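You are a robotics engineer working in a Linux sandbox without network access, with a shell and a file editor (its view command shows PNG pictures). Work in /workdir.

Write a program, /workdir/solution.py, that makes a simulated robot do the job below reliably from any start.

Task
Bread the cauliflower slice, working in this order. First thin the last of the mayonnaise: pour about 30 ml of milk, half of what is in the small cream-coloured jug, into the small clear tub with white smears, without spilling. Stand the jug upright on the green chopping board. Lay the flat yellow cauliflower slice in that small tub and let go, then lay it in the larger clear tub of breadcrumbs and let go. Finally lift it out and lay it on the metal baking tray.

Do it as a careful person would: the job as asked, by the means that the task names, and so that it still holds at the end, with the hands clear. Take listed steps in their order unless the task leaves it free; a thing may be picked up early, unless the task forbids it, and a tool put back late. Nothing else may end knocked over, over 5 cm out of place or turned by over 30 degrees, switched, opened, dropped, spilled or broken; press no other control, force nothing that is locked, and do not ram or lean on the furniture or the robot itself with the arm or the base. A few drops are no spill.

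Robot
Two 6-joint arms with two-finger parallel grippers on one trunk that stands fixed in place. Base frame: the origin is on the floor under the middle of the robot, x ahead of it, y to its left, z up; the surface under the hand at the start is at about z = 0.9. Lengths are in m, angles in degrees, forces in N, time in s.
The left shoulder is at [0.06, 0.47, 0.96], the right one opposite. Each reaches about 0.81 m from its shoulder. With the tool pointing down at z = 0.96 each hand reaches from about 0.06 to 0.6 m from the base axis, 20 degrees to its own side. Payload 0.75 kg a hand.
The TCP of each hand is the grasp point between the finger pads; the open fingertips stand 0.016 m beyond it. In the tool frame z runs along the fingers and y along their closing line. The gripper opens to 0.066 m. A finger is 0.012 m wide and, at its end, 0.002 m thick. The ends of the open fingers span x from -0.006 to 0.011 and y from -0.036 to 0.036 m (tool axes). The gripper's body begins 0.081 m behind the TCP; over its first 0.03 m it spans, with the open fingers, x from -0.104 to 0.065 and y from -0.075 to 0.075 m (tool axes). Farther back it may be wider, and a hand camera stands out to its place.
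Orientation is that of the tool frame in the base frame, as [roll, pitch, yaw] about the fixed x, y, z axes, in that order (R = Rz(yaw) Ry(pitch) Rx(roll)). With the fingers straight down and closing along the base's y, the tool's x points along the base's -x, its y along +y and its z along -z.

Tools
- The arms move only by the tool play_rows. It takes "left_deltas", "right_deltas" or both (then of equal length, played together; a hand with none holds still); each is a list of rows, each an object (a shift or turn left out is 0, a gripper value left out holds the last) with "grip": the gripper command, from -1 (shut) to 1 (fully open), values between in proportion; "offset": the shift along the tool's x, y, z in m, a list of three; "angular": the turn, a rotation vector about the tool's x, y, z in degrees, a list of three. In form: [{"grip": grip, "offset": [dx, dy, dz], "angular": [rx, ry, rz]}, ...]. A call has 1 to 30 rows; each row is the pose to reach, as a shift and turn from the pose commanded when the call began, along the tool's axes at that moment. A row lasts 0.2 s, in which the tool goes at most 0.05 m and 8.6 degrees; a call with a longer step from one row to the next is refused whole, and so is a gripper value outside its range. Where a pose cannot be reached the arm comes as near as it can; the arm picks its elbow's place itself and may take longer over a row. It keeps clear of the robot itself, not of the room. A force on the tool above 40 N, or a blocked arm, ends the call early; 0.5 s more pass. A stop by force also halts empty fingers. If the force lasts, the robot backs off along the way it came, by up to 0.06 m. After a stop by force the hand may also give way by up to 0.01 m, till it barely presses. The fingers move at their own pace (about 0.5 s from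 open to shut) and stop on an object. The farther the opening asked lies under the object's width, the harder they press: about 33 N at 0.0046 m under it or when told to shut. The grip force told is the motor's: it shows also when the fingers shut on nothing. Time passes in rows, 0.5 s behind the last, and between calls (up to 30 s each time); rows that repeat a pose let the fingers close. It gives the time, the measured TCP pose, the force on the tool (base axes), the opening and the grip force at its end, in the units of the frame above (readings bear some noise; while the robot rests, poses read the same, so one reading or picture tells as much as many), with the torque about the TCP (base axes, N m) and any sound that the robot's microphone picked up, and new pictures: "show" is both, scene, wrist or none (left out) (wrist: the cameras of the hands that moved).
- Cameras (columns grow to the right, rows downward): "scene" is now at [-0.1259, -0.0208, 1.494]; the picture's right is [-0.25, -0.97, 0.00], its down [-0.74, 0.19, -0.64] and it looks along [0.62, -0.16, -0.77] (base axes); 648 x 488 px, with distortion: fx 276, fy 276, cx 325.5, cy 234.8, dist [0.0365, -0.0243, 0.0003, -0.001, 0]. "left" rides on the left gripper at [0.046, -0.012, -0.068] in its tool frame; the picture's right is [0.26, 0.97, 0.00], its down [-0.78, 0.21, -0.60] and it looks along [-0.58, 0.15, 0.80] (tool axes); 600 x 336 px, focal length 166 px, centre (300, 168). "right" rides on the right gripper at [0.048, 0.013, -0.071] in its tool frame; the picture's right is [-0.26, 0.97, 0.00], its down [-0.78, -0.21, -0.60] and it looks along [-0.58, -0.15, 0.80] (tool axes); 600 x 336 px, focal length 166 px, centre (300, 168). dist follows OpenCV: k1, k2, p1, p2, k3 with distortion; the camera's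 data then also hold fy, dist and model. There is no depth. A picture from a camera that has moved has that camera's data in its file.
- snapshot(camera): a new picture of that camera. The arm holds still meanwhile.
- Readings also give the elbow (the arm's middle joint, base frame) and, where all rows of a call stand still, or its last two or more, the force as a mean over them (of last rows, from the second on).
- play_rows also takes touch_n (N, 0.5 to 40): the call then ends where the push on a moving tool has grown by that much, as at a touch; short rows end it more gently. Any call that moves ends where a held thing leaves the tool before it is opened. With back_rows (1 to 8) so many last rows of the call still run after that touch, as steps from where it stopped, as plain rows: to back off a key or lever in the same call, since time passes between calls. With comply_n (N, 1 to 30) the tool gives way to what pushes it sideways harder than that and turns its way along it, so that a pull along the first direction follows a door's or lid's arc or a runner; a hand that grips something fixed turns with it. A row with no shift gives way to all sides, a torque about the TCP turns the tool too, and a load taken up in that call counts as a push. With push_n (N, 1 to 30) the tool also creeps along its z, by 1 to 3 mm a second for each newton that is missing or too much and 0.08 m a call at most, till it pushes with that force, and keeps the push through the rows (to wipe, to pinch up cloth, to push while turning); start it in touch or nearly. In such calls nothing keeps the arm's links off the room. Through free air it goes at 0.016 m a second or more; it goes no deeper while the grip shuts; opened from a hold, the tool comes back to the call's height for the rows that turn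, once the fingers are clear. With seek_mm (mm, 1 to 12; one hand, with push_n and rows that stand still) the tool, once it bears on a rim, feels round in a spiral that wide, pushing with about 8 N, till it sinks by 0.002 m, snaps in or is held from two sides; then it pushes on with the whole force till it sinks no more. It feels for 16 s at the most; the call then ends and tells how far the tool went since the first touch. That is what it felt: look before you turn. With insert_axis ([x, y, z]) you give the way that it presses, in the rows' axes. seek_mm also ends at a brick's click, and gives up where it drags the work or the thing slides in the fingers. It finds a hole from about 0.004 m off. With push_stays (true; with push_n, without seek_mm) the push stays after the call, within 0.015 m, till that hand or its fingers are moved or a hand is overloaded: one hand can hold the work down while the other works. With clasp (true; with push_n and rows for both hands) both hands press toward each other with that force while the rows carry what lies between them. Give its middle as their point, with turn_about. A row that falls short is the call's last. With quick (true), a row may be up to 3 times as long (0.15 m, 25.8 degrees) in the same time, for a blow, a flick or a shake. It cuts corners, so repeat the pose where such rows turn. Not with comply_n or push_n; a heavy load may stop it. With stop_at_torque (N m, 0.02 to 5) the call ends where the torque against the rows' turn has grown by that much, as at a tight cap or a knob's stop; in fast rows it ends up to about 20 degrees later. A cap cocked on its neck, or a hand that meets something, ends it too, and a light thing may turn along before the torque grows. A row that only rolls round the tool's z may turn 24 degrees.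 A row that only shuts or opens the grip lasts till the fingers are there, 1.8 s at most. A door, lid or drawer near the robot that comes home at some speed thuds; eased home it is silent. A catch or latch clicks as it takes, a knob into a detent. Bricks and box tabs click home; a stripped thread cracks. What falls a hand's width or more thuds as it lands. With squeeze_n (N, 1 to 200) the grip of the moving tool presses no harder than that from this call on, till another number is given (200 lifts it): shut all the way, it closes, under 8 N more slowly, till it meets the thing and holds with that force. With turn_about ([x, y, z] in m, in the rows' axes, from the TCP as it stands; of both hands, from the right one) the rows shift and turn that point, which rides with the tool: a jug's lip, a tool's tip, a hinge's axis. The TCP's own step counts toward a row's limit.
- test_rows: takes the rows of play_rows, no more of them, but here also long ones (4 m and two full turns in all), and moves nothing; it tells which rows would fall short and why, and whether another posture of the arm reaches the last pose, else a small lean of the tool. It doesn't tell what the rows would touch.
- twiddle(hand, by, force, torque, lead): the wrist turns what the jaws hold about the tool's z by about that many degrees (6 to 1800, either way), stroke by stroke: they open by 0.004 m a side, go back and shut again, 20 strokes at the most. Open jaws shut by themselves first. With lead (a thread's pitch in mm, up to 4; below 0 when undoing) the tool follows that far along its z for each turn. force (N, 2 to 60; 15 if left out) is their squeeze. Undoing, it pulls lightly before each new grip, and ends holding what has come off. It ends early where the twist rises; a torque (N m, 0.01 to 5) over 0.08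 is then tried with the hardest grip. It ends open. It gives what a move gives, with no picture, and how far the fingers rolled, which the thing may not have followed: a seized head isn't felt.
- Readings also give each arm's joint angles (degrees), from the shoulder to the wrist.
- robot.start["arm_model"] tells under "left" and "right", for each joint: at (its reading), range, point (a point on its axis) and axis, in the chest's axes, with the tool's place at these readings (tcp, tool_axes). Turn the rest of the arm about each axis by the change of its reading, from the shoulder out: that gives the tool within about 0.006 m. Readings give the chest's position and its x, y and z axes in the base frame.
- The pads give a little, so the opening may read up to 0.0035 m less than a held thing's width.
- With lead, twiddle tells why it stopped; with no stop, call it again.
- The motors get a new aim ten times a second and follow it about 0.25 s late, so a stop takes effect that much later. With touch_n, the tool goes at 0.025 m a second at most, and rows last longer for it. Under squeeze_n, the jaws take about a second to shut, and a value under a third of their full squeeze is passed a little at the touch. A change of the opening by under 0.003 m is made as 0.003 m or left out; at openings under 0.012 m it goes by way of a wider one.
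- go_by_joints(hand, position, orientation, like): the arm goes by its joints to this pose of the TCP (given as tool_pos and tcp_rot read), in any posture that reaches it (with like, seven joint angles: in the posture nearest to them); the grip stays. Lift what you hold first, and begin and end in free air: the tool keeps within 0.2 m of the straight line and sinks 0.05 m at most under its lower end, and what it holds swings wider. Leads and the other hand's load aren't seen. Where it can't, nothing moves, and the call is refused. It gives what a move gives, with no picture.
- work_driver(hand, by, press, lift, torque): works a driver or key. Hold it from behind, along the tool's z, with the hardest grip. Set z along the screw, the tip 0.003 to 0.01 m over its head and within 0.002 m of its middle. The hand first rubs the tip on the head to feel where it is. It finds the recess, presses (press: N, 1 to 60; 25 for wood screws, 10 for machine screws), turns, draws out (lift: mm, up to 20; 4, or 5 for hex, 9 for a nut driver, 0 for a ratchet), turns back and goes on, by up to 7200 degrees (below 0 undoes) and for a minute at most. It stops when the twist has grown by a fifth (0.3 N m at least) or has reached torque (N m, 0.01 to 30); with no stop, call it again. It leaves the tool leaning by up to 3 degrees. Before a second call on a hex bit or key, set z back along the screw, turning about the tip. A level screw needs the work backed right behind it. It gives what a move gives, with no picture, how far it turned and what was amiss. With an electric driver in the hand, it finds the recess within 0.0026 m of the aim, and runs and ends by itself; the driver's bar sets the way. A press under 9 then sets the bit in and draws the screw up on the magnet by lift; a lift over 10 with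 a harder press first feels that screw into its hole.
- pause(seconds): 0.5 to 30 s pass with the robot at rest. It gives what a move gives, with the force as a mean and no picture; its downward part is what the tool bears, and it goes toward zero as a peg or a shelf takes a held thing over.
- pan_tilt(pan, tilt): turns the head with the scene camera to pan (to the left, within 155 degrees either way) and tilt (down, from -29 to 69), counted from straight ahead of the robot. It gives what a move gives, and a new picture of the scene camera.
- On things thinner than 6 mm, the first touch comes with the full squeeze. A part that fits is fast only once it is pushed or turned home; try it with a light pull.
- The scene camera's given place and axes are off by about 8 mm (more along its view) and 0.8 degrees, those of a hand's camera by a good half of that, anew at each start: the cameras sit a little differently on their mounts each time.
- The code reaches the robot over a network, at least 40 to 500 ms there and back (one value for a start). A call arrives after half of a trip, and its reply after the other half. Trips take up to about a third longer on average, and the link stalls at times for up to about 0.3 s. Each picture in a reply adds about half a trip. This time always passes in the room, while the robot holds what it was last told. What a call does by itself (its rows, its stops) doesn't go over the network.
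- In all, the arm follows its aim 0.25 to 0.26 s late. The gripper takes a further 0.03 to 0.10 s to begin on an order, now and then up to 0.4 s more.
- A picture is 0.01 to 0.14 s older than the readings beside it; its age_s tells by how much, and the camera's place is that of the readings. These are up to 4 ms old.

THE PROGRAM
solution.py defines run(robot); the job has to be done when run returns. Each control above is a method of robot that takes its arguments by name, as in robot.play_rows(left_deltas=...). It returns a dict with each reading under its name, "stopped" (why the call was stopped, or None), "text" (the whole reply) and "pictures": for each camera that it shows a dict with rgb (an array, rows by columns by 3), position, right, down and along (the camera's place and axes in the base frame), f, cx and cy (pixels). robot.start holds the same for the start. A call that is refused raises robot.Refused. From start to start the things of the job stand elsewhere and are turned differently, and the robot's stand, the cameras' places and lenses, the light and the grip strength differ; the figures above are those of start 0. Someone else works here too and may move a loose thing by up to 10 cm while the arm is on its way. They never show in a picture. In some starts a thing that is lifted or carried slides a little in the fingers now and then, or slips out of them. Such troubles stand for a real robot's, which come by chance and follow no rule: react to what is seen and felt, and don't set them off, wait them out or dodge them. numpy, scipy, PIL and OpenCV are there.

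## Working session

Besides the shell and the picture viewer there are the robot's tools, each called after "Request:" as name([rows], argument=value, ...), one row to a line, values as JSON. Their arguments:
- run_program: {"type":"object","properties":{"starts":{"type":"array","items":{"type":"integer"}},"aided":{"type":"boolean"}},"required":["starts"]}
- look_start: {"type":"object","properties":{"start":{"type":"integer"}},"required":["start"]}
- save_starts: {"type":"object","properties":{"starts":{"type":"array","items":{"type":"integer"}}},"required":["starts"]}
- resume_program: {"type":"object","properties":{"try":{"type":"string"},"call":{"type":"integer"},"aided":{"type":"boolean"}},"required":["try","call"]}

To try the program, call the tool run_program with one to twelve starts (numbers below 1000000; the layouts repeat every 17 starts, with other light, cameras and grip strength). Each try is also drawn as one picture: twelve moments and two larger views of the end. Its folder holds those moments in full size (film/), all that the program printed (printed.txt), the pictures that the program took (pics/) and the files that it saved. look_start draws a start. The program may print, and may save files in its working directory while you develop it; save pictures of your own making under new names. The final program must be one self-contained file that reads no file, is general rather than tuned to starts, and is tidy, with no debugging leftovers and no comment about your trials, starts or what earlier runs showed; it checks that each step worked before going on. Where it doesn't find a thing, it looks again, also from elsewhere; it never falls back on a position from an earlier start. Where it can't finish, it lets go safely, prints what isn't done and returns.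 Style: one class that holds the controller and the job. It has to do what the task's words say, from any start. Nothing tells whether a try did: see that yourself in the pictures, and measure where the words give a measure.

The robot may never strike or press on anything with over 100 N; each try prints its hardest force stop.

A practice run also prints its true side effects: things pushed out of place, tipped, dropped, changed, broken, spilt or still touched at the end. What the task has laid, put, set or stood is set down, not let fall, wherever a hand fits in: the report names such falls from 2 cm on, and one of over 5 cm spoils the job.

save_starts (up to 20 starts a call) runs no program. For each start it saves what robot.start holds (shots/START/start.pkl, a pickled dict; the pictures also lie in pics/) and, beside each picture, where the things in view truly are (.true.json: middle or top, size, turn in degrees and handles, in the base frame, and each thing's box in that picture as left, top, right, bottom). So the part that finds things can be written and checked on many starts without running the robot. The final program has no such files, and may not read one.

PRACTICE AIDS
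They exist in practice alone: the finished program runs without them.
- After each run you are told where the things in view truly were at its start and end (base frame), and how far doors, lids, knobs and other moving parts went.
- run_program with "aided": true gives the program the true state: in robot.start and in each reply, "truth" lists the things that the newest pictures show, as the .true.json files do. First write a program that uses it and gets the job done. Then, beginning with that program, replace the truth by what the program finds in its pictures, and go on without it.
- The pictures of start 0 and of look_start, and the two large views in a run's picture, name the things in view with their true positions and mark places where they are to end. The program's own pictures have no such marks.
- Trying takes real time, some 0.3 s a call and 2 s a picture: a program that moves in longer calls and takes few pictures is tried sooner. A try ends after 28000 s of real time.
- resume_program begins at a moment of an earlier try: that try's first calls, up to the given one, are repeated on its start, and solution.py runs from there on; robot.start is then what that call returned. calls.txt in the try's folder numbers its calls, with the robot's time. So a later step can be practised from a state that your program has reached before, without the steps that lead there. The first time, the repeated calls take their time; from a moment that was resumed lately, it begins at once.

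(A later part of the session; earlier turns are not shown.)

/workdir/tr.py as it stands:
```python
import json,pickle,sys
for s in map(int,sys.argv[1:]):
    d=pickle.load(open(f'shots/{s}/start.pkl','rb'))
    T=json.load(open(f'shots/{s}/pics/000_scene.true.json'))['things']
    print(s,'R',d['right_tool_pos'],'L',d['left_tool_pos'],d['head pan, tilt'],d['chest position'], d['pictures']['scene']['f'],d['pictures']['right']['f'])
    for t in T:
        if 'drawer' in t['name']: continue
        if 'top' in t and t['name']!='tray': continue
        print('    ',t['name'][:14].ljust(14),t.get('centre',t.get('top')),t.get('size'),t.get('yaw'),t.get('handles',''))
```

```bash
cd /workdir
cat > kin.py <<'E'
import numpy as np
from scipy.spatial.transform import Rotation as Rot
def rv(v): return Rot.from_rotvec(v).as_matrix()
def rpy(a): return Rot.from_euler('xyz',a,degrees=True).as_matrix()
def to_rpy(R): return Rot.from_matrix(R).as_euler('xyz',degrees=True)
def unit(v): v=np.asarray(v,float); return v/np.linalg.norm(v)
def tool(az,pitch,roll=0):
    """z points at azimuth az, pitch below the horizontal; roll 0: camera below/robot side"""
    a,p=np.radians([az,pitch])
    z=np.array([np.cos(a)*np.cos(p),np.sin(a)*np.cos(p),-np.sin(p)])
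    y=np.array([-np.sin(a),np.cos(a),0]); x=np.cross(y,z)
    return np.stack([x,y,z],1)@rv([0,0,np.radians(roll)])
class Arm:
    def __init__(s,start,side):
        m=start['arm_model'][side]; C=np.array(start['chest axes']).T; c=np.array(start['chest position'])
        s.idx=[i for i in range(7) if m['range'][i][0]<m['range'][i][1]]
        s.at=np.array(m['at'])[s.idx]; s.ax=np.array([C@unit(m['axis'][i]) for i in s.idx])
        s.pt=np.array([c+C@np.array(m['point'][i]) for i in s.idx]); s.rng=np.array(m['range'])[s.idx]
        s.tcp=c+C@np.array(m['tcp']); s.R0=Rot.from_matrix(C@np.array(m['tool_axes']).T).as_matrix()
    def fk(s,q):
        R=np.eye(3); t=np.zeros(3); A=[];P=[]
        for i in range(6):
            A.append(R@s.ax[i]); P.append(R@s.pt[i]+t)
            Ri=rv(s.ax[i]*np.radians(q[i]-s.at[i])); t=R@(s.pt[i]-Ri@s.pt[i])+t; R=R@Ri
        return R@s.tcp+t,R@s.R0,np.array(A),np.array(P)
    def ik(s,p,R,q0,n=60):
        q=np.array(q0,float)
        for _ in range(n):
            pp,RR,A,P=s.fk(q)
            e=np.r_[p-pp,0.2*Rot.from_matrix(R@RR.T).as_rotvec()]
            if np.linalg.norm(e)<1e-4: break
            J=np.r_[np.cross(A,pp-P).T,0.2*A.T]
            d=np.degrees(np.linalg.solve(J.T@J+1e-5*np.eye(6),J.T@e))
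            d*=min(1,20/np.abs(d).max()); q=np.clip(q+d,s.rng[:,0],s.rng[:,1])
        return q,np.linalg.norm(e)
E
cat > solution.py <<'E'
import numpy as np, json, pickle, sys
sys.path.insert(0,'/workdir')
from scipy.spatial.transform import Rotation as Rot
E
sed -n '3,$p' kin.py >> solution.py
cat >> solution.py <<'E'
def run(robot):
    s=robot.start
    print(json.dumps(s.get('truth')))
    log=[]
    jug=np.array([0.518,-0.04,0.97])
    def go(p,R,hand='right'):
        try:
            r=robot.go_by_joints(hand=hand,position=list(map(float,p)),orientation=list(map(float,to_rpy(R))))
        except robot.Refused as e:
            print('refused',e); return
        print('cmd',np.round(p,4),np.round(to_rpy(R),1)); print(r['text'])
        r2=robot.snapshot(camera=hand); log.append((p,R,r,r2))
        print(r2.keys()); print(r2['text']); print(json.dumps(r2.get('truth'))[:600])
    R=tool(43,60); go(jug+[0,0,0.12]-0.03*R[:,2],R)
    R=tool(43,40); go(jug-0.09*R[:,2]+[0,0,0.03],R)
    R=tool(80,35); go(jug-0.09*R[:,2]+[0,0,0.03],R)
    r=robot.snapshot(camera='scene')
    go([0.42,-0.17,1.03],tool(40,85))
    go([0.30,-0.01,1.02],tool(60,80))
    go([0.30,-0.01,0.96],tool(60,80))
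    go([0.30,-0.01,1.06],tool(60,80))
    go([0.336,-0.48,1.05],tool(0,90))
    go([0.6,-0.28,1.05],tool(15,60))
    pickle.dump(log,open('log.pkl','wb'))
E
```

```text
(no output)
```

Request:
run_program(starts=[0], aided=true)

```text
start 0: the program ran to its end; ended at 17 s after 18 calls; force stops 0; side effects: none; picture: runs/002_start0/film.png
truly, at the start (base frame, m): milk jug middle [0.518, -0.04, 0.95], turned 0.0 degrees; mayonnaise tub middle [0.42, -0.17, 0.92], turned -90.0 degrees; chopping board top [0.388, 0.211, 0.907], turned 16.0 degrees; narrow cauliflower slice middle [0.3, -0.01, 0.908], turned 67.0 degrees; mayo tub top [0.42, -0.17, 0.904], turned -90.0 degrees; crumb tub top [0.336, -0.48, 0.904], turned -87.0 degrees; tray top [0.67, -0.25, 0.904], turned -90.0 degrees; crumb tub middle [0.336, -0.48, 0.926], turned -87.0 degrees; chopping board middle [0.388, 0.211, 0.903], turned 16.0 degrees; top right drawer unit drawer middle [0.459, -0.4, 0.781], slid to 0.0 (shut 0.0, open 0.475)
truly, at the end (base frame, m): milk jug middle [0.518, -0.04, 0.95], turned 0.0 degrees; mayonnaise tub middle [0.42, -0.17, 0.92], turned -90.0 degrees; chopping board top [0.388, 0.211, 0.907], turned 16.0 degrees; narrow cauliflower slice middle [0.3, -0.01, 0.908], turned 67.0 degrees; mayo tub top [0.42, -0.17, 0.904], turned -90.0 degrees; crumb tub top [0.336, -0.48, 0.904], turned -87.0 degrees; tray top [0.67, -0.25, 0.904], turned -90.0 degrees; baking tray middle [0.67, -0.25, 0.909], turned -90.0 degrees; lid middle [0.87, -0.24, 1.054], turned -80.0 degrees; jar of pasta sauce middle [0.87, -0.24, 0.979], turned -80.0 degrees; top right drawer unit drawer middle [0.459, -0.4, 0.781], slid to 0.0 (shut 0.0, open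 0.475); breadcrumb canister lid middle [0.9, -0.13, 1.019], turned -100.0 degrees; breadcrumb canister middle [0.9, -0.13, 0.96], turned -100.0 degrees; crumb tub middle [0.336, -0.48, 0.926], turned -87.0 degrees; herb jar lid middle [0.73, 0.05, 1.028], turned -90.0 degrees; herb jar middle [0.73, 0.05, 0.967], turned -90.0 degrees
truly, parts that move: top right drawer unit drawer slides from 0 (shut) to 475 (open) mm: 0 at the start, 0 to 0 on the way, 0 at the end; second right drawer unit drawer slides from 0 (shut) to 475 (open) mm: 0 at the start, 0 to 0 on the way, 0 at the end; right base cupboard door turns from 0 (shut) to 108 (open) degrees: 0 at the start, 0 to 0 on the way, 0 at the end
3]
right_tcp_rot: [-179.9, -1.9, 180.0]
right_ft_force: [12.8, 0.1, 4.5]
right_torque: [-0.12, 0.42, -0.04]
right_opening: 0.066
right_grip_force: 0.0
right_joint angles: [-1.7, -13.8, 0.0, 108.2, -0.2, 87.6, -1.8]
right_elbow: [0.0459, -0.4699, 1.266]
chest position: [0.0002, -0.0001, 0.96]
chest axes: [[1.0, -0.0001, 0.0], [0.0001, 1.0, 0.0], [0.0, 0.0, 1.0]]
head pan, tilt: [-14.4, 50.1]
dict_keys(['stopped', 'text', 'taken', 'truth', 'pictures'])
taken
[{"name": "milk jug", "centre": [0.518, -0.04, 0.95], "size": [0.115, 0.075, 0.1], "yaw": 0.0, "tilt": 0, "foot_top_z": [0.9, 1.0], "handles": [[0.571, -0.04, 0.964]]}, {"name": "mayonnaise tub", "centre": [0.42, -0.17, 0.92], "size": [0.152, 0.149, 0.04], "yaw": -90.0, "tilt": 0, "foot_top_z": [0.9, 0.94]}, {"name": "chopping board", "top": [0.388, 0.211, 0.907], "size": [0.28, 0.18], "yaw": 16.0}, {"name": "narrow cauliflower slice", "centre": [0.3, -0.01, 0.908], "size": [0.119, 0.062, 0.016], "yaw": 67.0, "tilt": 0, "foot_top_z": [0.9, 0.916]}, {"name": "mayo tub", "top": [0.42, -0.17, 0.9
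cmd [ 0.6  -0.28  1.05] [-180.   30. -165.]
clock: 16.6
left_tool_pos: [0.3002, 0.4708, 1.1587]
left_tcp_rot: [-179.9, -0.5, -179.9]
left_ft_force: [0.5, -1.1, -0.8]
left_torque: [0.04, -0.12, 0.05]
left_opening: 0.066
left_grip_force: 0.1
left_joint angles: [-0.2, -19.2, 0.0, 90.7, 0.1, 109.1, -0.2]
left_elbow: [0.0171, 0.47, 1.2631]
right_tool_pos: [0.5969, -0.2831, 1.0418]
right_tcp_rot: [-180.0, 28.4, -164.9]
right_ft_force: [-16.9, -7.0, -5.4]
right_torque: [-0.23, 0.37, -0.01]
right_opening: 0.066
right_grip_force: 0.1
right_joint angles: [20.0, 23.4, 0.0, 65.5, -2.6, 62.9, 5.5]
right_elbow: [0.223, -0.4102, 1.212]
chest position: [0.0002, -0.0001, 0.96]
chest axes: [[1.0, 0.0001, 0.0], [-0.0001, 1.0, 0.0], [0.0, 0.0, 1.0]]
head pan, tilt: [-14.4, 50.1]
dict_keys(['stopped', 'text', 'taken', 'truth', 'pictures'])
taken
[{"name": "milk jug", "centre": [0.518, -0.04, 0.95], "size": [0.115, 0.075, 0.1], "yaw": 0.0, "tilt": 0, "foot_top_z": [0.9, 1.0], "handles": [[0.571, -0.04, 0.964]]}, {"name": "mayonnaise tub", "centre": [0.42, -0.17, 0.92], "size": [0.152, 0.149, 0.04], "yaw": -90.0, "tilt": 0, "foot_top_z": [0.9, 0.94]}, {"name": "chopping board", "top": [0.388, 0.211, 0.907], "size": [0.28, 0.18], "yaw": 16.0}, {"name": "narrow cauliflower slice", "centre": [0.3, -0.01, 0.908], "size": [0.119, 0.062, 0.016], "yaw": 67.0, "tilt": 0, "foot_top_z": [0.9, 0.916]}, {"name": "mayo tub", "top": [0.42, -0.17, 0.9
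```

```bash
cd /workdir; ls runs/002_start0 runs/002_start0/*/; cat runs/002_start0/calls.txt | cut -c1-200; grep -E "^(cmd|right_tool|right_tcp|right_ft|right_joint|refused)" runs/002_start0/printed.txt
cat > mont.py <<'E'
import sys,glob
from PIL import Image, ImageDraw
out=sys.argv[1]; cols=int(sys.argv[2]); sc=float(sys.argv[3]); fs=sys.argv[4:]
ims=[Image.open(f).convert('RGB') for f in fs]
w=int(max(i.width for i in ims)*sc); h=int(max(i.height for i in ims)*sc)
W=Image.new('RGB',(w*cols,h*((len(ims)+cols-1)//cols)))
for k,(i,f) in enumerate(zip(ims,fs)):
    i=i.resize((int(i.width*sc),int(i.height*sc)),Image.BICUBIC); ImageDraw.Draw(i).text((3,3),f.split('/')[-1],fill=(255,0,255))
    W.paste(i,((k%cols)*w,(k//cols)*h))
W.save(out)
E
python3 mont.py v/a.png 3 1 runs/002_start0/pics/*right.png
```

```text
runs/002_start0:
calls.txt
film
film.png
log.pkl
pics
printed.txt
solution.py

runs/002_start0/film/:
00_0s.png
01_0s.png
02_5s.png
03_5s.png
04_5s.png
05_5s.png
06_11s.png
07_11s.png
08_17s.png
09_17s.png
10_17s.png
11_17s.png

runs/002_start0/pics/:
000_left.json
000_left.png
000_right.json
000_right.png
000_scene.json
000_scene.png
003_right.json
003_right.png
005_right.json
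005_right.png
007_scene.json
007_scene.png
009_right.json
009_right.png
011_right.json
011_right.png
014_right.json
014_right.png
016_right.json
016_right.png
018_right.json
018_right.png
021_right.json
021_right.png
1 2.6 s go_by_joints
2 2.9 s snapshot
3 4.9 s go_by_joints
4 5.1 s snapshot
5 5.4 s snapshot
6 7.5 s go_by_joints
7 7.7 s snapshot
8 9.1 s go_by_joints
9 9.3 s snapshot
10 10.5 s go_by_joints
11 10.7 s snapshot
12 12.1 s go_by_joints
13 12.3 s snapshot
14 14.6 s go_by_joints
15 14.8 s snapshot
16 16.6 s go_by_joints
17 16.8 s snapshot
refused it found no way there; nothing moved
cmd [ 0.4676 -0.087   1.0579] [ 180.   50. -137.]
right_tool_pos: [0.466, -0.0868, 1.0549]
right_tcp_rot: [179.9, 49.5, -137.0]
right_ft_force: [0.5, 1.9, 6.1]
right_joint angles: [43.3, 10.3, 0.0, 91.2, -0.2, 29.0, 0.3]
cmd [ 0.5052 -0.1126  1.0516] [ 180.   55. -100.]
right_tool_pos: [0.5036, -0.113, 1.0431]
right_tcp_rot: [178.8, 53.9, -101.0]
right_ft_force: [-16.1, -6.3, -2.8]
right_joint angles: [25.4, 21.8, 0.0, 78.9, 53.3, 55.7, -76.4]
cmd [ 0.42 -0.17  1.03] [ 180.    5. -140.]
right_tool_pos: [0.421, -0.1701, 1.0054]
right_tcp_rot: [179.5, 2.1, -139.9]
right_ft_force: [2.9, 2.2, -6.9]
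right_joint angles: [39.5, 20.9, 0.0, 71.8, 0.5, 85.3, -0.7]
cmd [ 0.3  -0.01  1.02] [-180.   10. -120.]
right_tool_pos: [0.2993, -0.0136, 1.0131]
right_tcp_rot: [179.9, 8.7, -120.0]
right_ft_force: [-8.5, -17.4, -3.7]
right_joint angles: [62.4, 26.0, 0.0, 62.7, -0.3, 82.6, 2.4]
cmd [ 0.3  -0.01  0.96] [-180.   10. -120.]
right_tool_pos: [0.2999, -0.0111, 0.9583]
right_tcp_rot: [179.9, 9.5, -120.0]
right_ft_force: [1.1, 0.7, 5.8]
right_joint angles: [62.6, 26.8, 0.0, 72.0, -0.4, 71.8, 2.6]
cmd [ 0.3  -0.01  1.06] [-180.   10. -120.]
right_tool_pos: [0.3004, -0.011, 1.0536]
right_tcp_rot: [179.9, 9.3, -120.3]
right_ft_force: [-8.8, -19.4, -8.7]
right_joint angles: [62.5, 27.2, 0.0, 53.0, -0.4, 90.5, 2.8]
cmd [ 0.336 -0.48   1.05 ] [180.   0. 180.]
right_tool_pos: [0.3384, -0.4791, 1.043]
right_tcp_rot: [-179.9, -1.9, 180.0]
right_ft_force: [12.8, 0.1, 4.5]
right_joint angles: [-1.7, -13.8, 0.0, 108.2, -0.2, 87.6, -1.8]
cmd [ 0.6  -0.28  1.05] [-180.   30. -165.]
right_tool_pos: [0.5969, -0.2831, 1.0418]
right_tcp_rot: [-180.0, 28.4, -164.9]
right_ft_force: [-16.9, -7.0, -5.4]
right_joint angles: [20.0, 23.4, 0.0, 65.5, -2.6, 62.9, 5.5]
```

View /workdir/v/a.png

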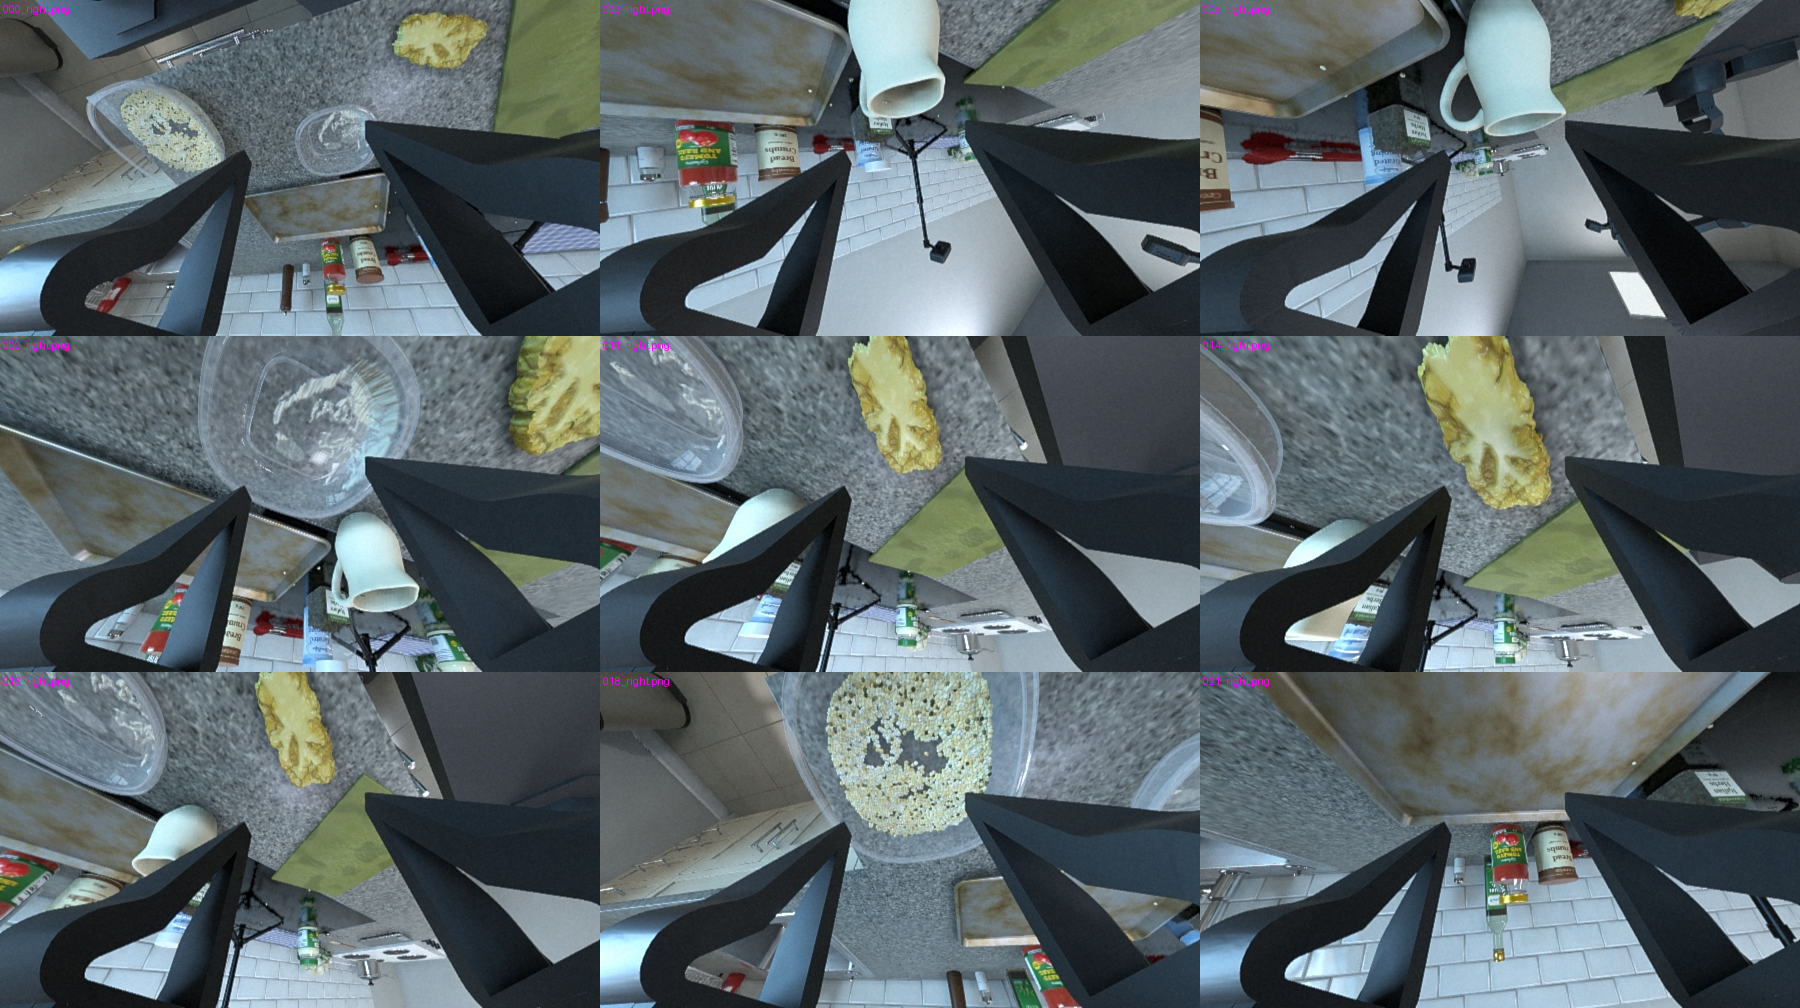

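```bash
cd /workdir; cat > vis.py <<'E'
import numpy as np, cv2, json, pickle, glob
from PIL import Image
from kin import *
from scipy.optimize import least_squares
class Cam:
    def __init__(s,d):
        s.rgb=d['rgb']; s.p=np.array(d['position'],float)
        s.R=Rot.from_matrix(np.array([d['right'],d['down'],d['along']],float).T).as_matrix()
        s.f=np.array([d['f'],d.get('fy',d['f'])]); s.c=np.array([d['cx'],d['cy']])-0.5
        s.dist=np.array(d.get('dist',np.zeros(5)),float)
    def moved(s,x):
        import copy
        c=copy.copy(s); c.p=s.p+x[:3]; c.R=rv(x[3:6])@s.R; return c
    def proj(s,P):
        Q=(np.asarray(P,float)-s.p)@s.R; z=np.maximum(Q[...,2],1e-3); x=Q[...,0]/z; y=Q[...,1]/z
        if s.dist.any():
            k1,k2,p1,p2,k3=s.dist; r=np.minimum(x*x+y*y,2.5); g=1+r*(k1+r*(k2+r*k3))
            x,y=x*g+2*p1*x*y+p2*(r+2*x*x),y*g+p1*(r+2*y*y)+2*p2*x*y
        return np.stack([x,y],-1)*s.f+s.c
    def ray(s,uv):
        uv=np.asarray(uv,float); n=(uv-s.c)/s.f
        if s.dist.any():
            n=cv2.undistortPoints(n.reshape(-1,1,2),np.eye(3),s.dist).reshape(uv.shape)
        return np.concatenate([n,np.ones(n.shape[:-1]+(1,))],-1)@s.R.T
    def hit(s,uv,z):
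        d=s.ray(uv); return s.p+d*((z-s.p[2])/d[...,2:3])
    def ortho(s,x0,x1,y0,y1,z,res,img=None):
        X,Y=np.meshgrid(np.arange(x1,x0,-res),np.arange(y1,y0,-res),indexing='ij')
        uv=s.proj(np.stack([X,Y,np.full_like(X,z)],-1)).astype(np.float32)
        return cv2.remap(s.rgb if img is None else img,uv[...,0],uv[...,1],cv2.INTER_CUBIC)
def load(f):
    d=json.load(open(f.replace('.png','.json'))); d['rgb']=np.array(Image.open(f).convert('RGB')); return Cam(d)
def save(f,a,sc=1):
    a=np.clip(a,0,255).astype(np.uint8)
    if sc!=1: a=cv2.resize(a,None,fx=sc,fy=sc,interpolation=cv2.INTER_CUBIC)
    Image.fromarray(a).save(f)
E
python3 -c "
from vis import *
ims=[]
for n in ['000_scene','000_right','009_right','016_right']:
    c=load(f'runs/002_start0/pics/{n}.png'); ims.append(c.ortho(0.18,0.65,-0.5,0.3,0.9,0.001))
save('v/a.png',np.vstack([np.hstack(ims[:2]),np.hstack(ims[2:])]))
"
```

```text
(no output)
```

View /workdir/v/a.png

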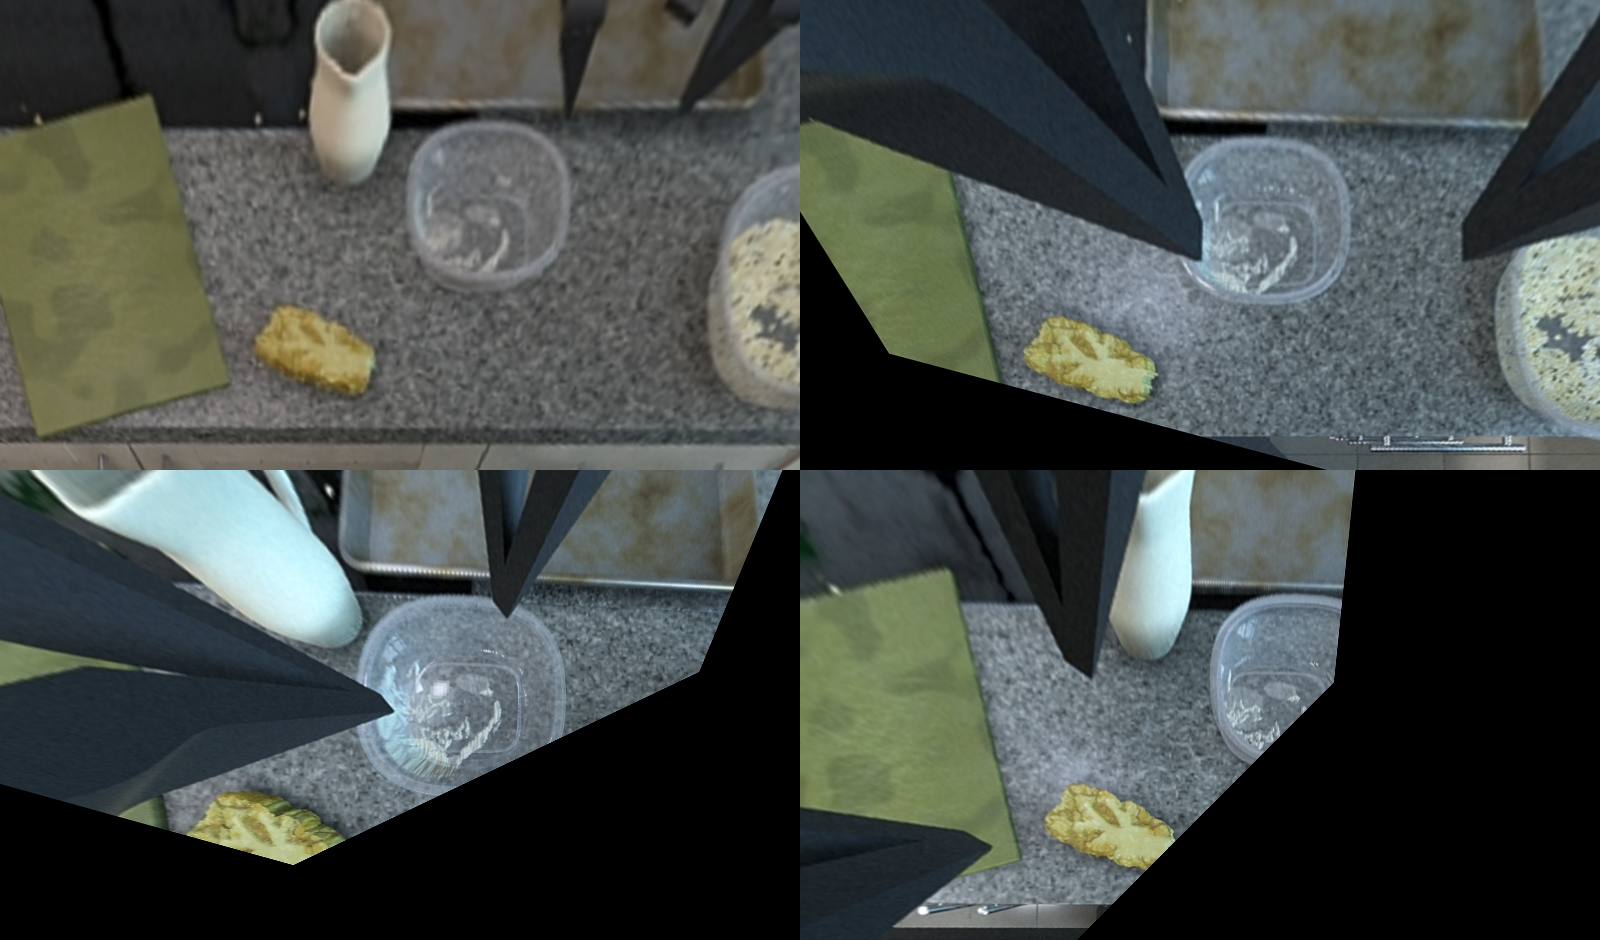

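```bash
cd /workdir; cat > reg.py <<'E'
from vis import *
import time
RES=0.0015
X0,X1,Y0,Y1=0.10,0.95,-0.85,0.60
def grain(cam,z=0.9,res=RES,box=(X0,X1,Y0,Y1),wrist=False):
    x0,x1,y0,y1=box
    X,Y=np.meshgrid(np.arange(x0,x1,res),np.arange(y0,y1,res),indexing='ij')
    P=np.stack([X,Y,np.full_like(X,z)],-1)
    uv=cam.proj(P).astype(np.float32); Q=(P-cam.p)@cam.R
    h,w=cam.rgb.shape[:2]
    ok=(Q[...,2]>0.02)&(uv[...,0]>1)&(uv[...,0]<w-2)&(uv[...,1]>1)&(uv[...,1]<h-2)
    rgb=cv2.remap(cam.rgb,uv[...,0],uv[...,1],cv2.INTER_LINEAR).astype(np.float32)
    g=np.log(rgb.mean(2)+10)
    b=cv2.GaussianBlur(g,(0,0),0.0016/res)-cv2.GaussianBlur(g,(0,0),0.005/res)
    b=b/np.sqrt(cv2.GaussianBlur(b*b,(0,0),0.008/res)+0.012**2)
    sm=cv2.GaussianBlur(rgb,(0,0),0.003/res)
    ok&=sm.mean(2)>55
    ok&=(sm.max(2)-sm.min(2))<0.25*sm.max(2)
    ok&=np.linalg.norm(P-cam.p,axis=-1)<3.0*(cam.p[2]-z)
    return (b*ok).astype(np.float32),ok
def match(ref,rok,cam,rad,half=14,step=12):
    b,ok=grain(cam); out=[]
    fr=cv2.blur(ok.astype(np.float32),(2*half+1,)*2)
    H,W=b.shape; m=half+rad
    for i in range(m,H-m,step):
        for j in range(m,W-m,step):
            if fr[i,j]<0.85: continue
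            c=cv2.matchTemplate(ref[i-m:i+m+1,j-m:j+m+1],b[i-half:i+half+1,j-half:j+half+1],cv2.TM_CCORR)/(2*half+1)**2
            a,d=np.unravel_index(c.argmax(),c.shape)
            if c[a,d]<0.3 or a in(0,2*rad) or d in (0,2*rad): continue
            da=0.5*(c[a-1,d]-c[a+1,d])/(c[a-1,d]-2*c[a,d]+c[a+1,d]); dd=0.5*(c[a,d-1]-c[a,d+1])/(c[a,d-1]-2*c[a,d]+c[a,d+1])
            out.append([X0+i*RES,Y0+j*RES,X0+(i+a-rad+da)*RES,Y0+(j+d-rad+dd)*RES,c[a,d]])
    out=np.array(out).reshape(-1,5); n=len(out)
    return cam.proj(np.c_[out[:,:2],np.full(n,0.9)]),out[:,2:4],out[:,4],out[:,:2]
def register(ref,rok,cam0,x=np.zeros(6),rads=(30,6,3),verbose=False):
    for rad in rads:
        uv,xy,sc,src=match(ref,rok,cam0.moved(x),rad)
        if len(uv)<6: return None
        Hm,inl=cv2.findHomography(src*1000,xy*1000,cv2.RANSAC,3.0 if rad>10 else 1.5); inl=inl.ravel()>0
        def res(x): return np.r_[((cam0.moved(x).hit(uv[inl],0.9)[:,:2]-xy[inl])/0.0007).ravel(),x[:3]/0.02,x[3:]/0.08]
        r=least_squares(res,x,loss='soft_l1'); x=r.x
        if verbose: print(rad,len(uv),inl.sum(),np.round(np.median(sc[inl]),2),np.round(np.std(r.fun[:-6])*0.7,2))
    cov=np.linalg.inv(r.jac.T@r.jac)
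    return x,uv[inl],xy[inl],np.sqrt(np.diag(cov)),np.std(r.fun[:-6])*0.7
if __name__=='__main__':
    D='runs/002_start0/pics/'
    sc=load(D+'000_scene.png'); ref,rok=grain(sc)
    for f in sorted(glob.glob(D+'*right.png'))+[D+'000_left.png',D+'007_scene.png']:
        c=load(f); t=time.time(); r=register(ref,rok,c)
        if r is None: print(f,'none'); continue
        x=r[0]; print(f[-14:],len(r[1]),np.round(x[:3]*1000,1),np.round(np.degrees(x[3:]),1),'sd',np.round(r[3][:3]*1000,1),np.round(np.degrees(r[3][3:]),2),round(r[4],2),round(time.time()-t,1))
E
python3 reg.py
```

```text
/000_right.png 342 [-5.9 -1.9 -8.5] [-1.7 -2.4 -0. ] sd [0.2 0.2 0.1] [0.03 0.03 0.02] 0.5 6.0
/003_right.png 35 [-4.1  1.8 -1.7] [-1.9 -2.1  1.3] sd [0.4 1.  0.7] [0.17 0.12 0.12] 0.38 2.2
/005_right.png 33 [-9.2  6.7 -9.7] [-2.4 -2.1  0.3] sd [1.4 0.9 1.4] [0.22 0.17 0.26] 0.29 1.7
/009_right.png 103 [-5.5 -1.6 -8.9] [-2.2 -2.4  0.8] sd [0.2 0.3 0.2] [0.06 0.05 0.04] 0.47 2.7
/011_right.png 135 [ -6.4   2.  -10.3] [-1.  -3.   0.6] sd [0.2 0.1 0.2] [0.02 0.05 0.03] 0.4 1.6
/014_right.png 68 [ -6.2   1.4 -10. ] [-0.9 -3.1  1.1] sd [0.3 0.4 0.3] [0.08 0.08 0.09] 0.33 1.5
/016_right.png 227 [-6.1  2.4 -9.9] [-1.  -2.9  0.3] sd [0.2 0.1 0.2] [0.01 0.03 0.02] 0.41 2.5
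/018_right.png 223 [-7.6 -8.5 -4.9] [-3.3 -0.8  0.9] sd [0.2 0.2 0.2] [0.03 0.03 0.02] 0.71 3.5
/021_right.png 45 [-5.4 -1.1 -4.8] [-3.2 -1.5  0.4] sd [0.4 0.5 0.3] [0.05 0.08 0.06] 0.72 2.6
s/000_left.png 299 [-13.5  -0.7   8.9] [-2.3 -0.1 -3.1] sd [0.4 0.2 0.3] [0.02 0.07 0.01] 0.5 2.4
/007_scene.png 1267 [ 0.  -0.1 -0. ] [ 0. -0.  0.] sd [0.1 0.1 0.1] [0.   0.01 0.  ] 0.2 6.7
```

```bash
cd /workdir
cat > devbase.py <<'E'
class Dev:
    def __init__(s,robot):
        s.r=robot; s.last=robot.start; s.log=[]; s.arm={h:Arm(robot.start,h) for h in('left','right')}
    def pose(s,h): return np.array(s.last[h+'_tool_pos']),rpy(s.last[h+'_tcp_rot'])
    def say(s,h,tag):
        r=s.last; print(tag,r['clock'],r[h+'_tool_pos'],r[h+'_tcp_rot'],'F',r[h+'_ft_force'],'T',r[h+'_torque'],'o',r[h+'_opening'],r[h+'_grip_force'],r[h+'_joint angles'],r['stopped'])
    def move(s,h,p,R,v=0.03,w=6,hold=1,grip=None,**kw):
        p0,R0=s.pose(h); d=R0.T@(np.array(p)-p0); a=np.degrees(Rot.from_matrix(R0.T@R).as_rotvec())
        n=int(max(1,np.ceil(np.linalg.norm(d)/v),np.ceil(np.linalg.norm(a)/w))); n=min(n,30-hold)
        rows=[{'offset':(d*min(1,k/n)).tolist(),'angular':(a*min(1,k/n)).tolist()} for k in range(1,n+1+hold)]
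        if grip is not None: rows[0]['grip']=grip
        s.last=s.r.play_rows(**{h+'_deltas':rows},**kw); 
        p1,R1=s.pose(h); s.say(h,'move err %s %s'%(np.round((p1-p)*1000,1),np.round(np.degrees(Rot.from_matrix(R1@R.T).as_rotvec()),1)))
        return s.last
    def shot(s,c,tag=''):
        r=s.r.snapshot(camera=c); s.log.append((tag,c,{k:v for k,v in s.last.items() if k!='pictures'},r['pictures'][c],r.get('truth'))); return r
    def done(s): pickle.dump(s.log,open('log.pkl','wb'))
E
cat > mk.sh <<'E'
#!/bin/bash
(echo "import json, pickle, sys, time, cv2"; cat kin.py devbase.py $1) > solution.py
E
chmod +x mk.sh
cat > e2.py <<'E'
def run(robot):
    d=Dev(robot); h='right'; jug=np.array([0.518,-0.04,0.97])
    d.move(h,[0.2,-0.55,1.2],tool(-20,85)); d.shot('scene')
    def look(tgt,az,pitch,dist,roll=0,tag=''):
        R=tool(az,pitch,roll); cam=np.array([0.048,0.013,-0.071]); al=np.array([-0.4,-0.1,0.91])
        p=np.array(tgt)-R@(cam+dist*al)
        q=np.array(d.last[h+'_joint angles'])[d.arm[h].idx]
        qq,e=d.arm[h].ik(p,R,q); print('target',np.round(p,3),np.round(qq),round(e,4))
        if e>0.002: return
        d.move(h,p,R); d.shot(h,tag)
    for az,pi,di in [(0,90,0.25),(30,100,0.2),(-40,100,0.2)]: look([0.336,-0.48,0.92],az,pi,di,tag='crumb')
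    for az,pi,di in [(0,95,0.25),(40,110,0.2),(80,100,0.2),(10,75,0.2)]: look([0.42,-0.17,0.92],az,pi,di,tag='tub')
    for az,pi,di in [(60,110,0.2),(70,110,0.14),(20,105,0.14),(110,100,0.14),(60,75,0.16)]: look([0.3,-0.01,0.91],az,pi,di,tag='slice')
    for az,pi,di in [(43,85,0.25),(43,80,0.2),(10,65,0.2),(43,55,0.18),(75,55,0.18),(95,50,0.18),(95,35,0.17),(60,35,0.17),(20,40,0.17)]: look([0.518,-0.04,0.96],az,pi,di,tag='jug')
    d.move(h,[0.4,-0.2,1.15],tool(20,70))
    for az,pi,di in [(15,90,0.3),(30,75,0.3)]: look([0.67,-0.25,0.9],az,pi,di,tag='tray')
    d.move(h,[0.4,-0.2,1.15],tool(30,70))
    d.move(h,[0.4,-0.2,1.15],tool(30,60,85))
    d.move(h,[0.4,-0.2,1.15],tool(43,45,170))
    d.move(h,[0.49,-0.065,1.08],tool(43,45,170)); d.shot(h,'jugtop')
    d.move(h,[0.51,-0.045,1.05],tool(43,40,170)); d.shot(h,'jugtop')
    d.move(h,[0.53,-0.03,1.05],tool(43,30,170)); d.shot(h,'jugtop')
    d.shot('scene')
    d.move(h,[0.53,-0.03,1.05],tool(43,30,170),grip=-1,hold=4); d.shot(h,'shut')
    d.done()
E
./mk.sh e2.py
```

```text
(no output)
```

Request:
run_program(starts=[17], aided=true)

```text
start 17: the program ran to its end; ended at 67 s after 49 calls; force stops 0; side effects: none; picture: runs/003_start17/film.png
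truly, at the start (base frame, m): milk jug middle [0.518, -0.04, 0.95], turned 0.0 degrees; mayonnaise tub middle [0.42, -0.17, 0.92], turned -90.0 degrees; chopping board top [0.388, 0.211, 0.907], turned 16.0 degrees; narrow cauliflower slice middle [0.3, -0.01, 0.908], turned 67.0 degrees; mayo tub top [0.42, -0.17, 0.904], turned -90.0 degrees; crumb tub top [0.336, -0.48, 0.904], turned -87.0 degrees; tray top [0.67, -0.25, 0.904], turned -90.0 degrees; crumb tub middle [0.336, -0.48, 0.926], turned -87.0 degrees; chopping board middle [0.388, 0.211, 0.903], turned 16.0 degrees; top right drawer unit drawer middle [0.459, -0.4, 0.781], slid to 0.0 (shut 0.0, open 0.475); baking tray middle [0.67, -0.25, 0.909], turned -90.0 degrees
truly, at the end (base frame, m): milk jug middle [0.518, -0.04, 0.95], turned 0.0 degrees; mayonnaise tub middle [0.42, -0.17, 0.92], turned -90.0 degrees; chopping board top [0.388, 0.211, 0.907], turned 16.0 degrees; narrow cauliflower slice middle [0.3, -0.01, 0.908], turned 67.0 degrees; mayo tub top [0.42, -0.17, 0.904], turned -90.0 degrees; crumb tub top [0.336, -0.48, 0.904], turned -87.0 degrees; tray top [0.67, -0.25, 0.904], turned -90.0 degrees; herb jar lid middle [0.73, 0.05, 1.028], turned -90.0 degrees; herb jar middle [0.73, 0.05, 0.967], turned -90.0 degrees; chopping board middle [0.388, 0.211, 0.903], turned 16.0 degrees; baking tray middle [0.67, -0.25, 0.909], turned -90.0 degrees; topping canister lid middle [0.827, 0.078, 1.011], turned -70.0 degrees; grated topping canister middle [0.827, 0.078, 0.956], turned -70.0 degrees; breadcrumb canister lid middle [0.9, -0.13, 1.019], turned -100.0 degrees; spare lid middle [0.85, 0.155, 0.906], turned -90.0 degrees; breadcrumb canister middle [0.9, -0.13, 0.96], turned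 -100.0 degrees
truly, parts that move: top right drawer unit drawer slides from 0 (shut) to 475 (open) mm: 0 at the start, 0 to 0 on the way, 0 at the end; second right drawer unit drawer slides from 0 (shut) to 475 (open) mm: 0 at the start, 0 to 0 on the way, 0 at the end; right base cupboard door turns from 0 (shut) to 108 (open) degrees: 0 at the start, 0 to 0 on the way, 0 at the end
, 0.35] o 0.0659 0.1 [21.4, 35.3, 0.0, 67.4, 56.8, 70.1, -91.2] None
target [ 0.475 -0.107  0.992] [ 34.  14. 102.  62.  24. -75.] 0.0001
move err [  0.8   0.2 -12.1] [-0.5  1.1  0.1] 43.4 [0.4753, -0.1071, 0.9795] [178.9, 54.0, -120.8] F [14.0, 7.1, -5.1] T [0.1, 0.28, 0.29] o 0.0659 0.1 [33.5, 15.2, 0.0, 102.1, 62.1, 24.5, -75.8] None
target [ 0.444 -0.063  0.998] [ 56.  17.  92. -49.  37.  67.] 0.0
move err [-2.1 -3.4 14.6] [ 0.7 -1.3 -0.1] 45.8 [0.4422, -0.066, 1.0131] [179.6, 51.5, -160.4] F [-6.6, -12.9, -0.8] T [0.31, 0.05, 0.26] o 0.0659 0.1 [56.1, 15.6, 0.0, 93.0, -49.8, 37.0, 67.9] None
move err [  0.3   9.3 -14.8] [-0.9  1.  -0.3] 48.4 [0.4003, -0.1907, 1.1352] [-179.5, 18.8, -160.1] F [0.4, 1.9, -8.5] T [0.2, -0.3, -0.01] o 0.0659 0.0 [42.8, 5.9, 0.0, 70.3, -7.7, 86.8, 22.3] None
target [ 0.596 -0.252  1.102] [ 22.  38.  30.   0. 109.   7.] 0.062
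target [ 0.556 -0.296  1.076] [ 18.  25.  53.   3.  88. -12.] 0.0
move err [-1.6 -5.7 12.8] [ 1.1 -1.1 -0.3] 50.6 [0.5544, -0.3019, 1.0893] [179.6, 16.5, -150.4] F [-21.0, -5.5, -10.2] T [0.04, -0.41, -0.09] o 0.0659 0.0 [17.3, 23.8, 0.0, 52.7, 3.9, 87.6, -12.0] None
move err [  3.8   0.1 -10. ] [-0.7  1.3  0.4] 53.0 [0.4038, -0.1999, 1.14] [179.9, 18.5, -149.6] F [14.9, 10.7, 6.3] T [0.31, -0.26, 0.1] o 0.0659 0.1 [39.4, 4.8, 0.0, 70.6, -2.7, 86.4, 8.6] None
move err [1.5 2.  2.4] [-0.4 -0.1 -0. ] 56.8 [0.4015, -0.198, 1.1524] [150.2, 2.9, 124.3] F [13.3, 10.2, 9.7] T [-0.17, 0.39, 0.0] o 0.0659 0.0 [41.3, -2.7, 0.0, 80.6, -6.2, 72.9, 96.4] None
move err [-1.6  0.5  0. ] [-0.2 -0.2  0.3] 60.4 [0.3984, -0.1995, 1.15] [169.8, -44.1, 57.5] F [9.7, 7.7, 5.1] T [-0.22, 0.09, 0.06] o 0.0659 0.1 [36.5, -12.5, 0.0, 97.7, 6.0, 50.0, 161.1] None
move err [-5.5 -6.2 10.5] [ 0.7 -0.5 -0.1] 62.4 [0.4845, -0.0712, 1.0905] [170.1, -45.0, 56.9] F [-12.3, -11.3, -5.1] T [-0.24, 0.26, 0.04] o 0.0659 0.1 [43.3, 15.8, 0.0, 74.8, -0.3, 43.5, 170.6] None
move err [2.9 3.  2.1] [-0.1  0.  -0.1] 63.8 [0.5129, -0.042, 1.0521] [168.3, -48.9, 58.2] F [-12.1, -13.3, -2.3] T [-0.19, 0.35, 0.0] o 0.0659 0.0 [43.6, 23.0, 0.0, 73.2, -1.1, 33.9, 171.3] None
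move err [1.5 2.2 5.6] [ 0.6 -0.7 -0.3] 65.1 [0.5315, -0.0278, 1.0556] [162.7, -59.4, 62.6] F [1.1, 0.1, 5.8] T [-0.22, 0.33, -0.02] o 0.0659 0.0 [43.4, 24.2, 0.0, 76.7, -1.8, 18.2, 171.9] None
move err [-0.4  0.7 -2.9] [0.  0.1 0.4] 67.1 [0.5296, -0.0293, 1.0471] [163.4, -58.5, 62.7] F [1.5, 2.6, 4.9] T [-0.19, 0.04, 0.0] o 0.0 26.0 [43.1, 24.3, 0.0, 77.7, 1.1, 18.1, 168.8] None
```

```bash
cd /workdir; python3 mont.py v/a.png 4 0.8 $(ls runs/003_start17/pics/*right.png | tail -n +2); grep -E "^(move|target)" runs/003_start17/printed.txt | cut -c1-90 | head -32
```

```text
move err [-0.5 -2.2 -3.9] [ 1.1  0.  -0.1] 2.8 [0.1995, -0.5522, 1.1961] [179.0, 4.6, 159.
target [ 0.284 -0.468  1.076] [  0. -25. 112.  -0.  94.   0.] 0.0
move err [0.7 0.6 6.3] [-0.4 -1.  -0. ] 5.0 [0.2847, -0.4674, 1.0828] [-179.6, 1.0, 180.0]
target [ 0.322 -0.48   1.035] [  1. -12. 109.  -5.  92. -28.] 0.0
move err [-4.8  0.6 -4. ] [-0.1  1.1 -0.3] 7.2 [0.3171, -0.4795, 1.0309] [179.5, -11.0, -1
target [ 0.331 -0.467  1.035] [ -4. -11. 108.   6.  92.  36.] 0.0
move err [ 3.3 -0.5 -0.7] [0.1 0.1 0.7] 10.6 [0.3344, -0.4673, 1.0342] [180.0, -10.1, 140.
target [ 0.382 -0.158  1.08 ] [ 43.  22.  56.   4. 106.  43.] 0.0
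move err [ 5.5 -2.1 -2. ] [-0.7 -0.3 -0.7] 13.8 [0.3873, -0.1601, 1.0784] [-179.3, -4.7, 1
target [ 0.422 -0.16   1.035] [ 41.  50.  16.   0. 126.   1.] 0.0258
target [ 0.411 -0.181  1.035] [ 42.  26.  59.  -6. 103. -39.] 0.0001
move err [-3.2  2.3  3.6] [ 0.4 -0.1  0.2] 17.6 [0.4078, -0.1785, 1.0385] [180.0, -9.6, -9
target [ 0.36  -0.173  1.019] [ 49.   5.  93. -10.  70.  41.] 0.0001
move err [  0.1  -0.7 -15.8] [-1.4  1.2  0.5] 21.2 [0.3602, -0.1742, 1.0031] [-178.8, 13.6
target [0.298 0.    1.025] [ 63.  50.  22.   1. 118.   3.] 0.0483
target [0.303 0.001 0.966] [ 64.  55.  22.  -2. 118.  -7.] 0.0265
target [ 0.306 -0.007  0.967] [ 58.  50.  29.  10. 112.  41.] 0.0
move err [ 3.6 -0.4 13.6] [ 0.9 -1.4 -0.3] 23.4 [0.3097, -0.0071, 0.9801] [179.6, -13.4, -
target [ 0.298 -0.009  0.967] [ 65.  42.  45.  -7. 101. -46.] 0.0
move err [ -1.5   0.6 -19.9] [-2.2  1.  -0.3] 27.6 [0.2969, -0.0079, 0.947] [178.3, -11.7,
target [ 0.28  -0.039  0.978] [63. 16. 86. -1. 63.  4.] 0.0
move err [-1.6  0.4  3.6] [ 0.4 -0.   0.7] 30.6 [0.2784, -0.0382, 0.9815] [179.8, 15.4, -1
target [ 0.462 -0.076  1.111] [ 44.  49.   6.  -0. 120.   1.] 0.0466
target [ 0.476 -0.07   1.064] [ 44.  52.   6.  -0. 112.   1.] 0.0192
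target [ 0.442 -0.046  1.047] [ 54.  32.  49. -17.  81.  44.] 0.0
move err [-3.2 -4.1 15.3] [ 1.9 -0.7  0.3] 33.4 [0.4388, -0.0504, 1.0624] [178.0, 26.0, -1
target [ 0.461 -0.086  1.022] [44. 17. 82. -1. 47.  1.] 0.0
move err [  4.4   0.9 -18.9] [-1.9  1.3 -0.6] 35.6 [0.4657, -0.0852, 1.0034] [-179.4, 32.8
target [ 0.494 -0.109  1.022] [ 32.  24.  70.  27.  61. -51.] 0.0
move err [-4.1 -1.6 19.5] [ 1.7 -1.1  0. ] 37.9 [0.4902, -0.1107, 1.0418] [-179.2, 36.9, -
target [ 0.52  -0.118  1.016] [ 25.  35.  55.  38.  77. -74.] 0.0
move err [1.6 0.2 0.9] [ 0.  -0.2 -0.1] 39.6 [0.5214, -0.118, 1.0166] [-179.7, 40.0, -84.9
```

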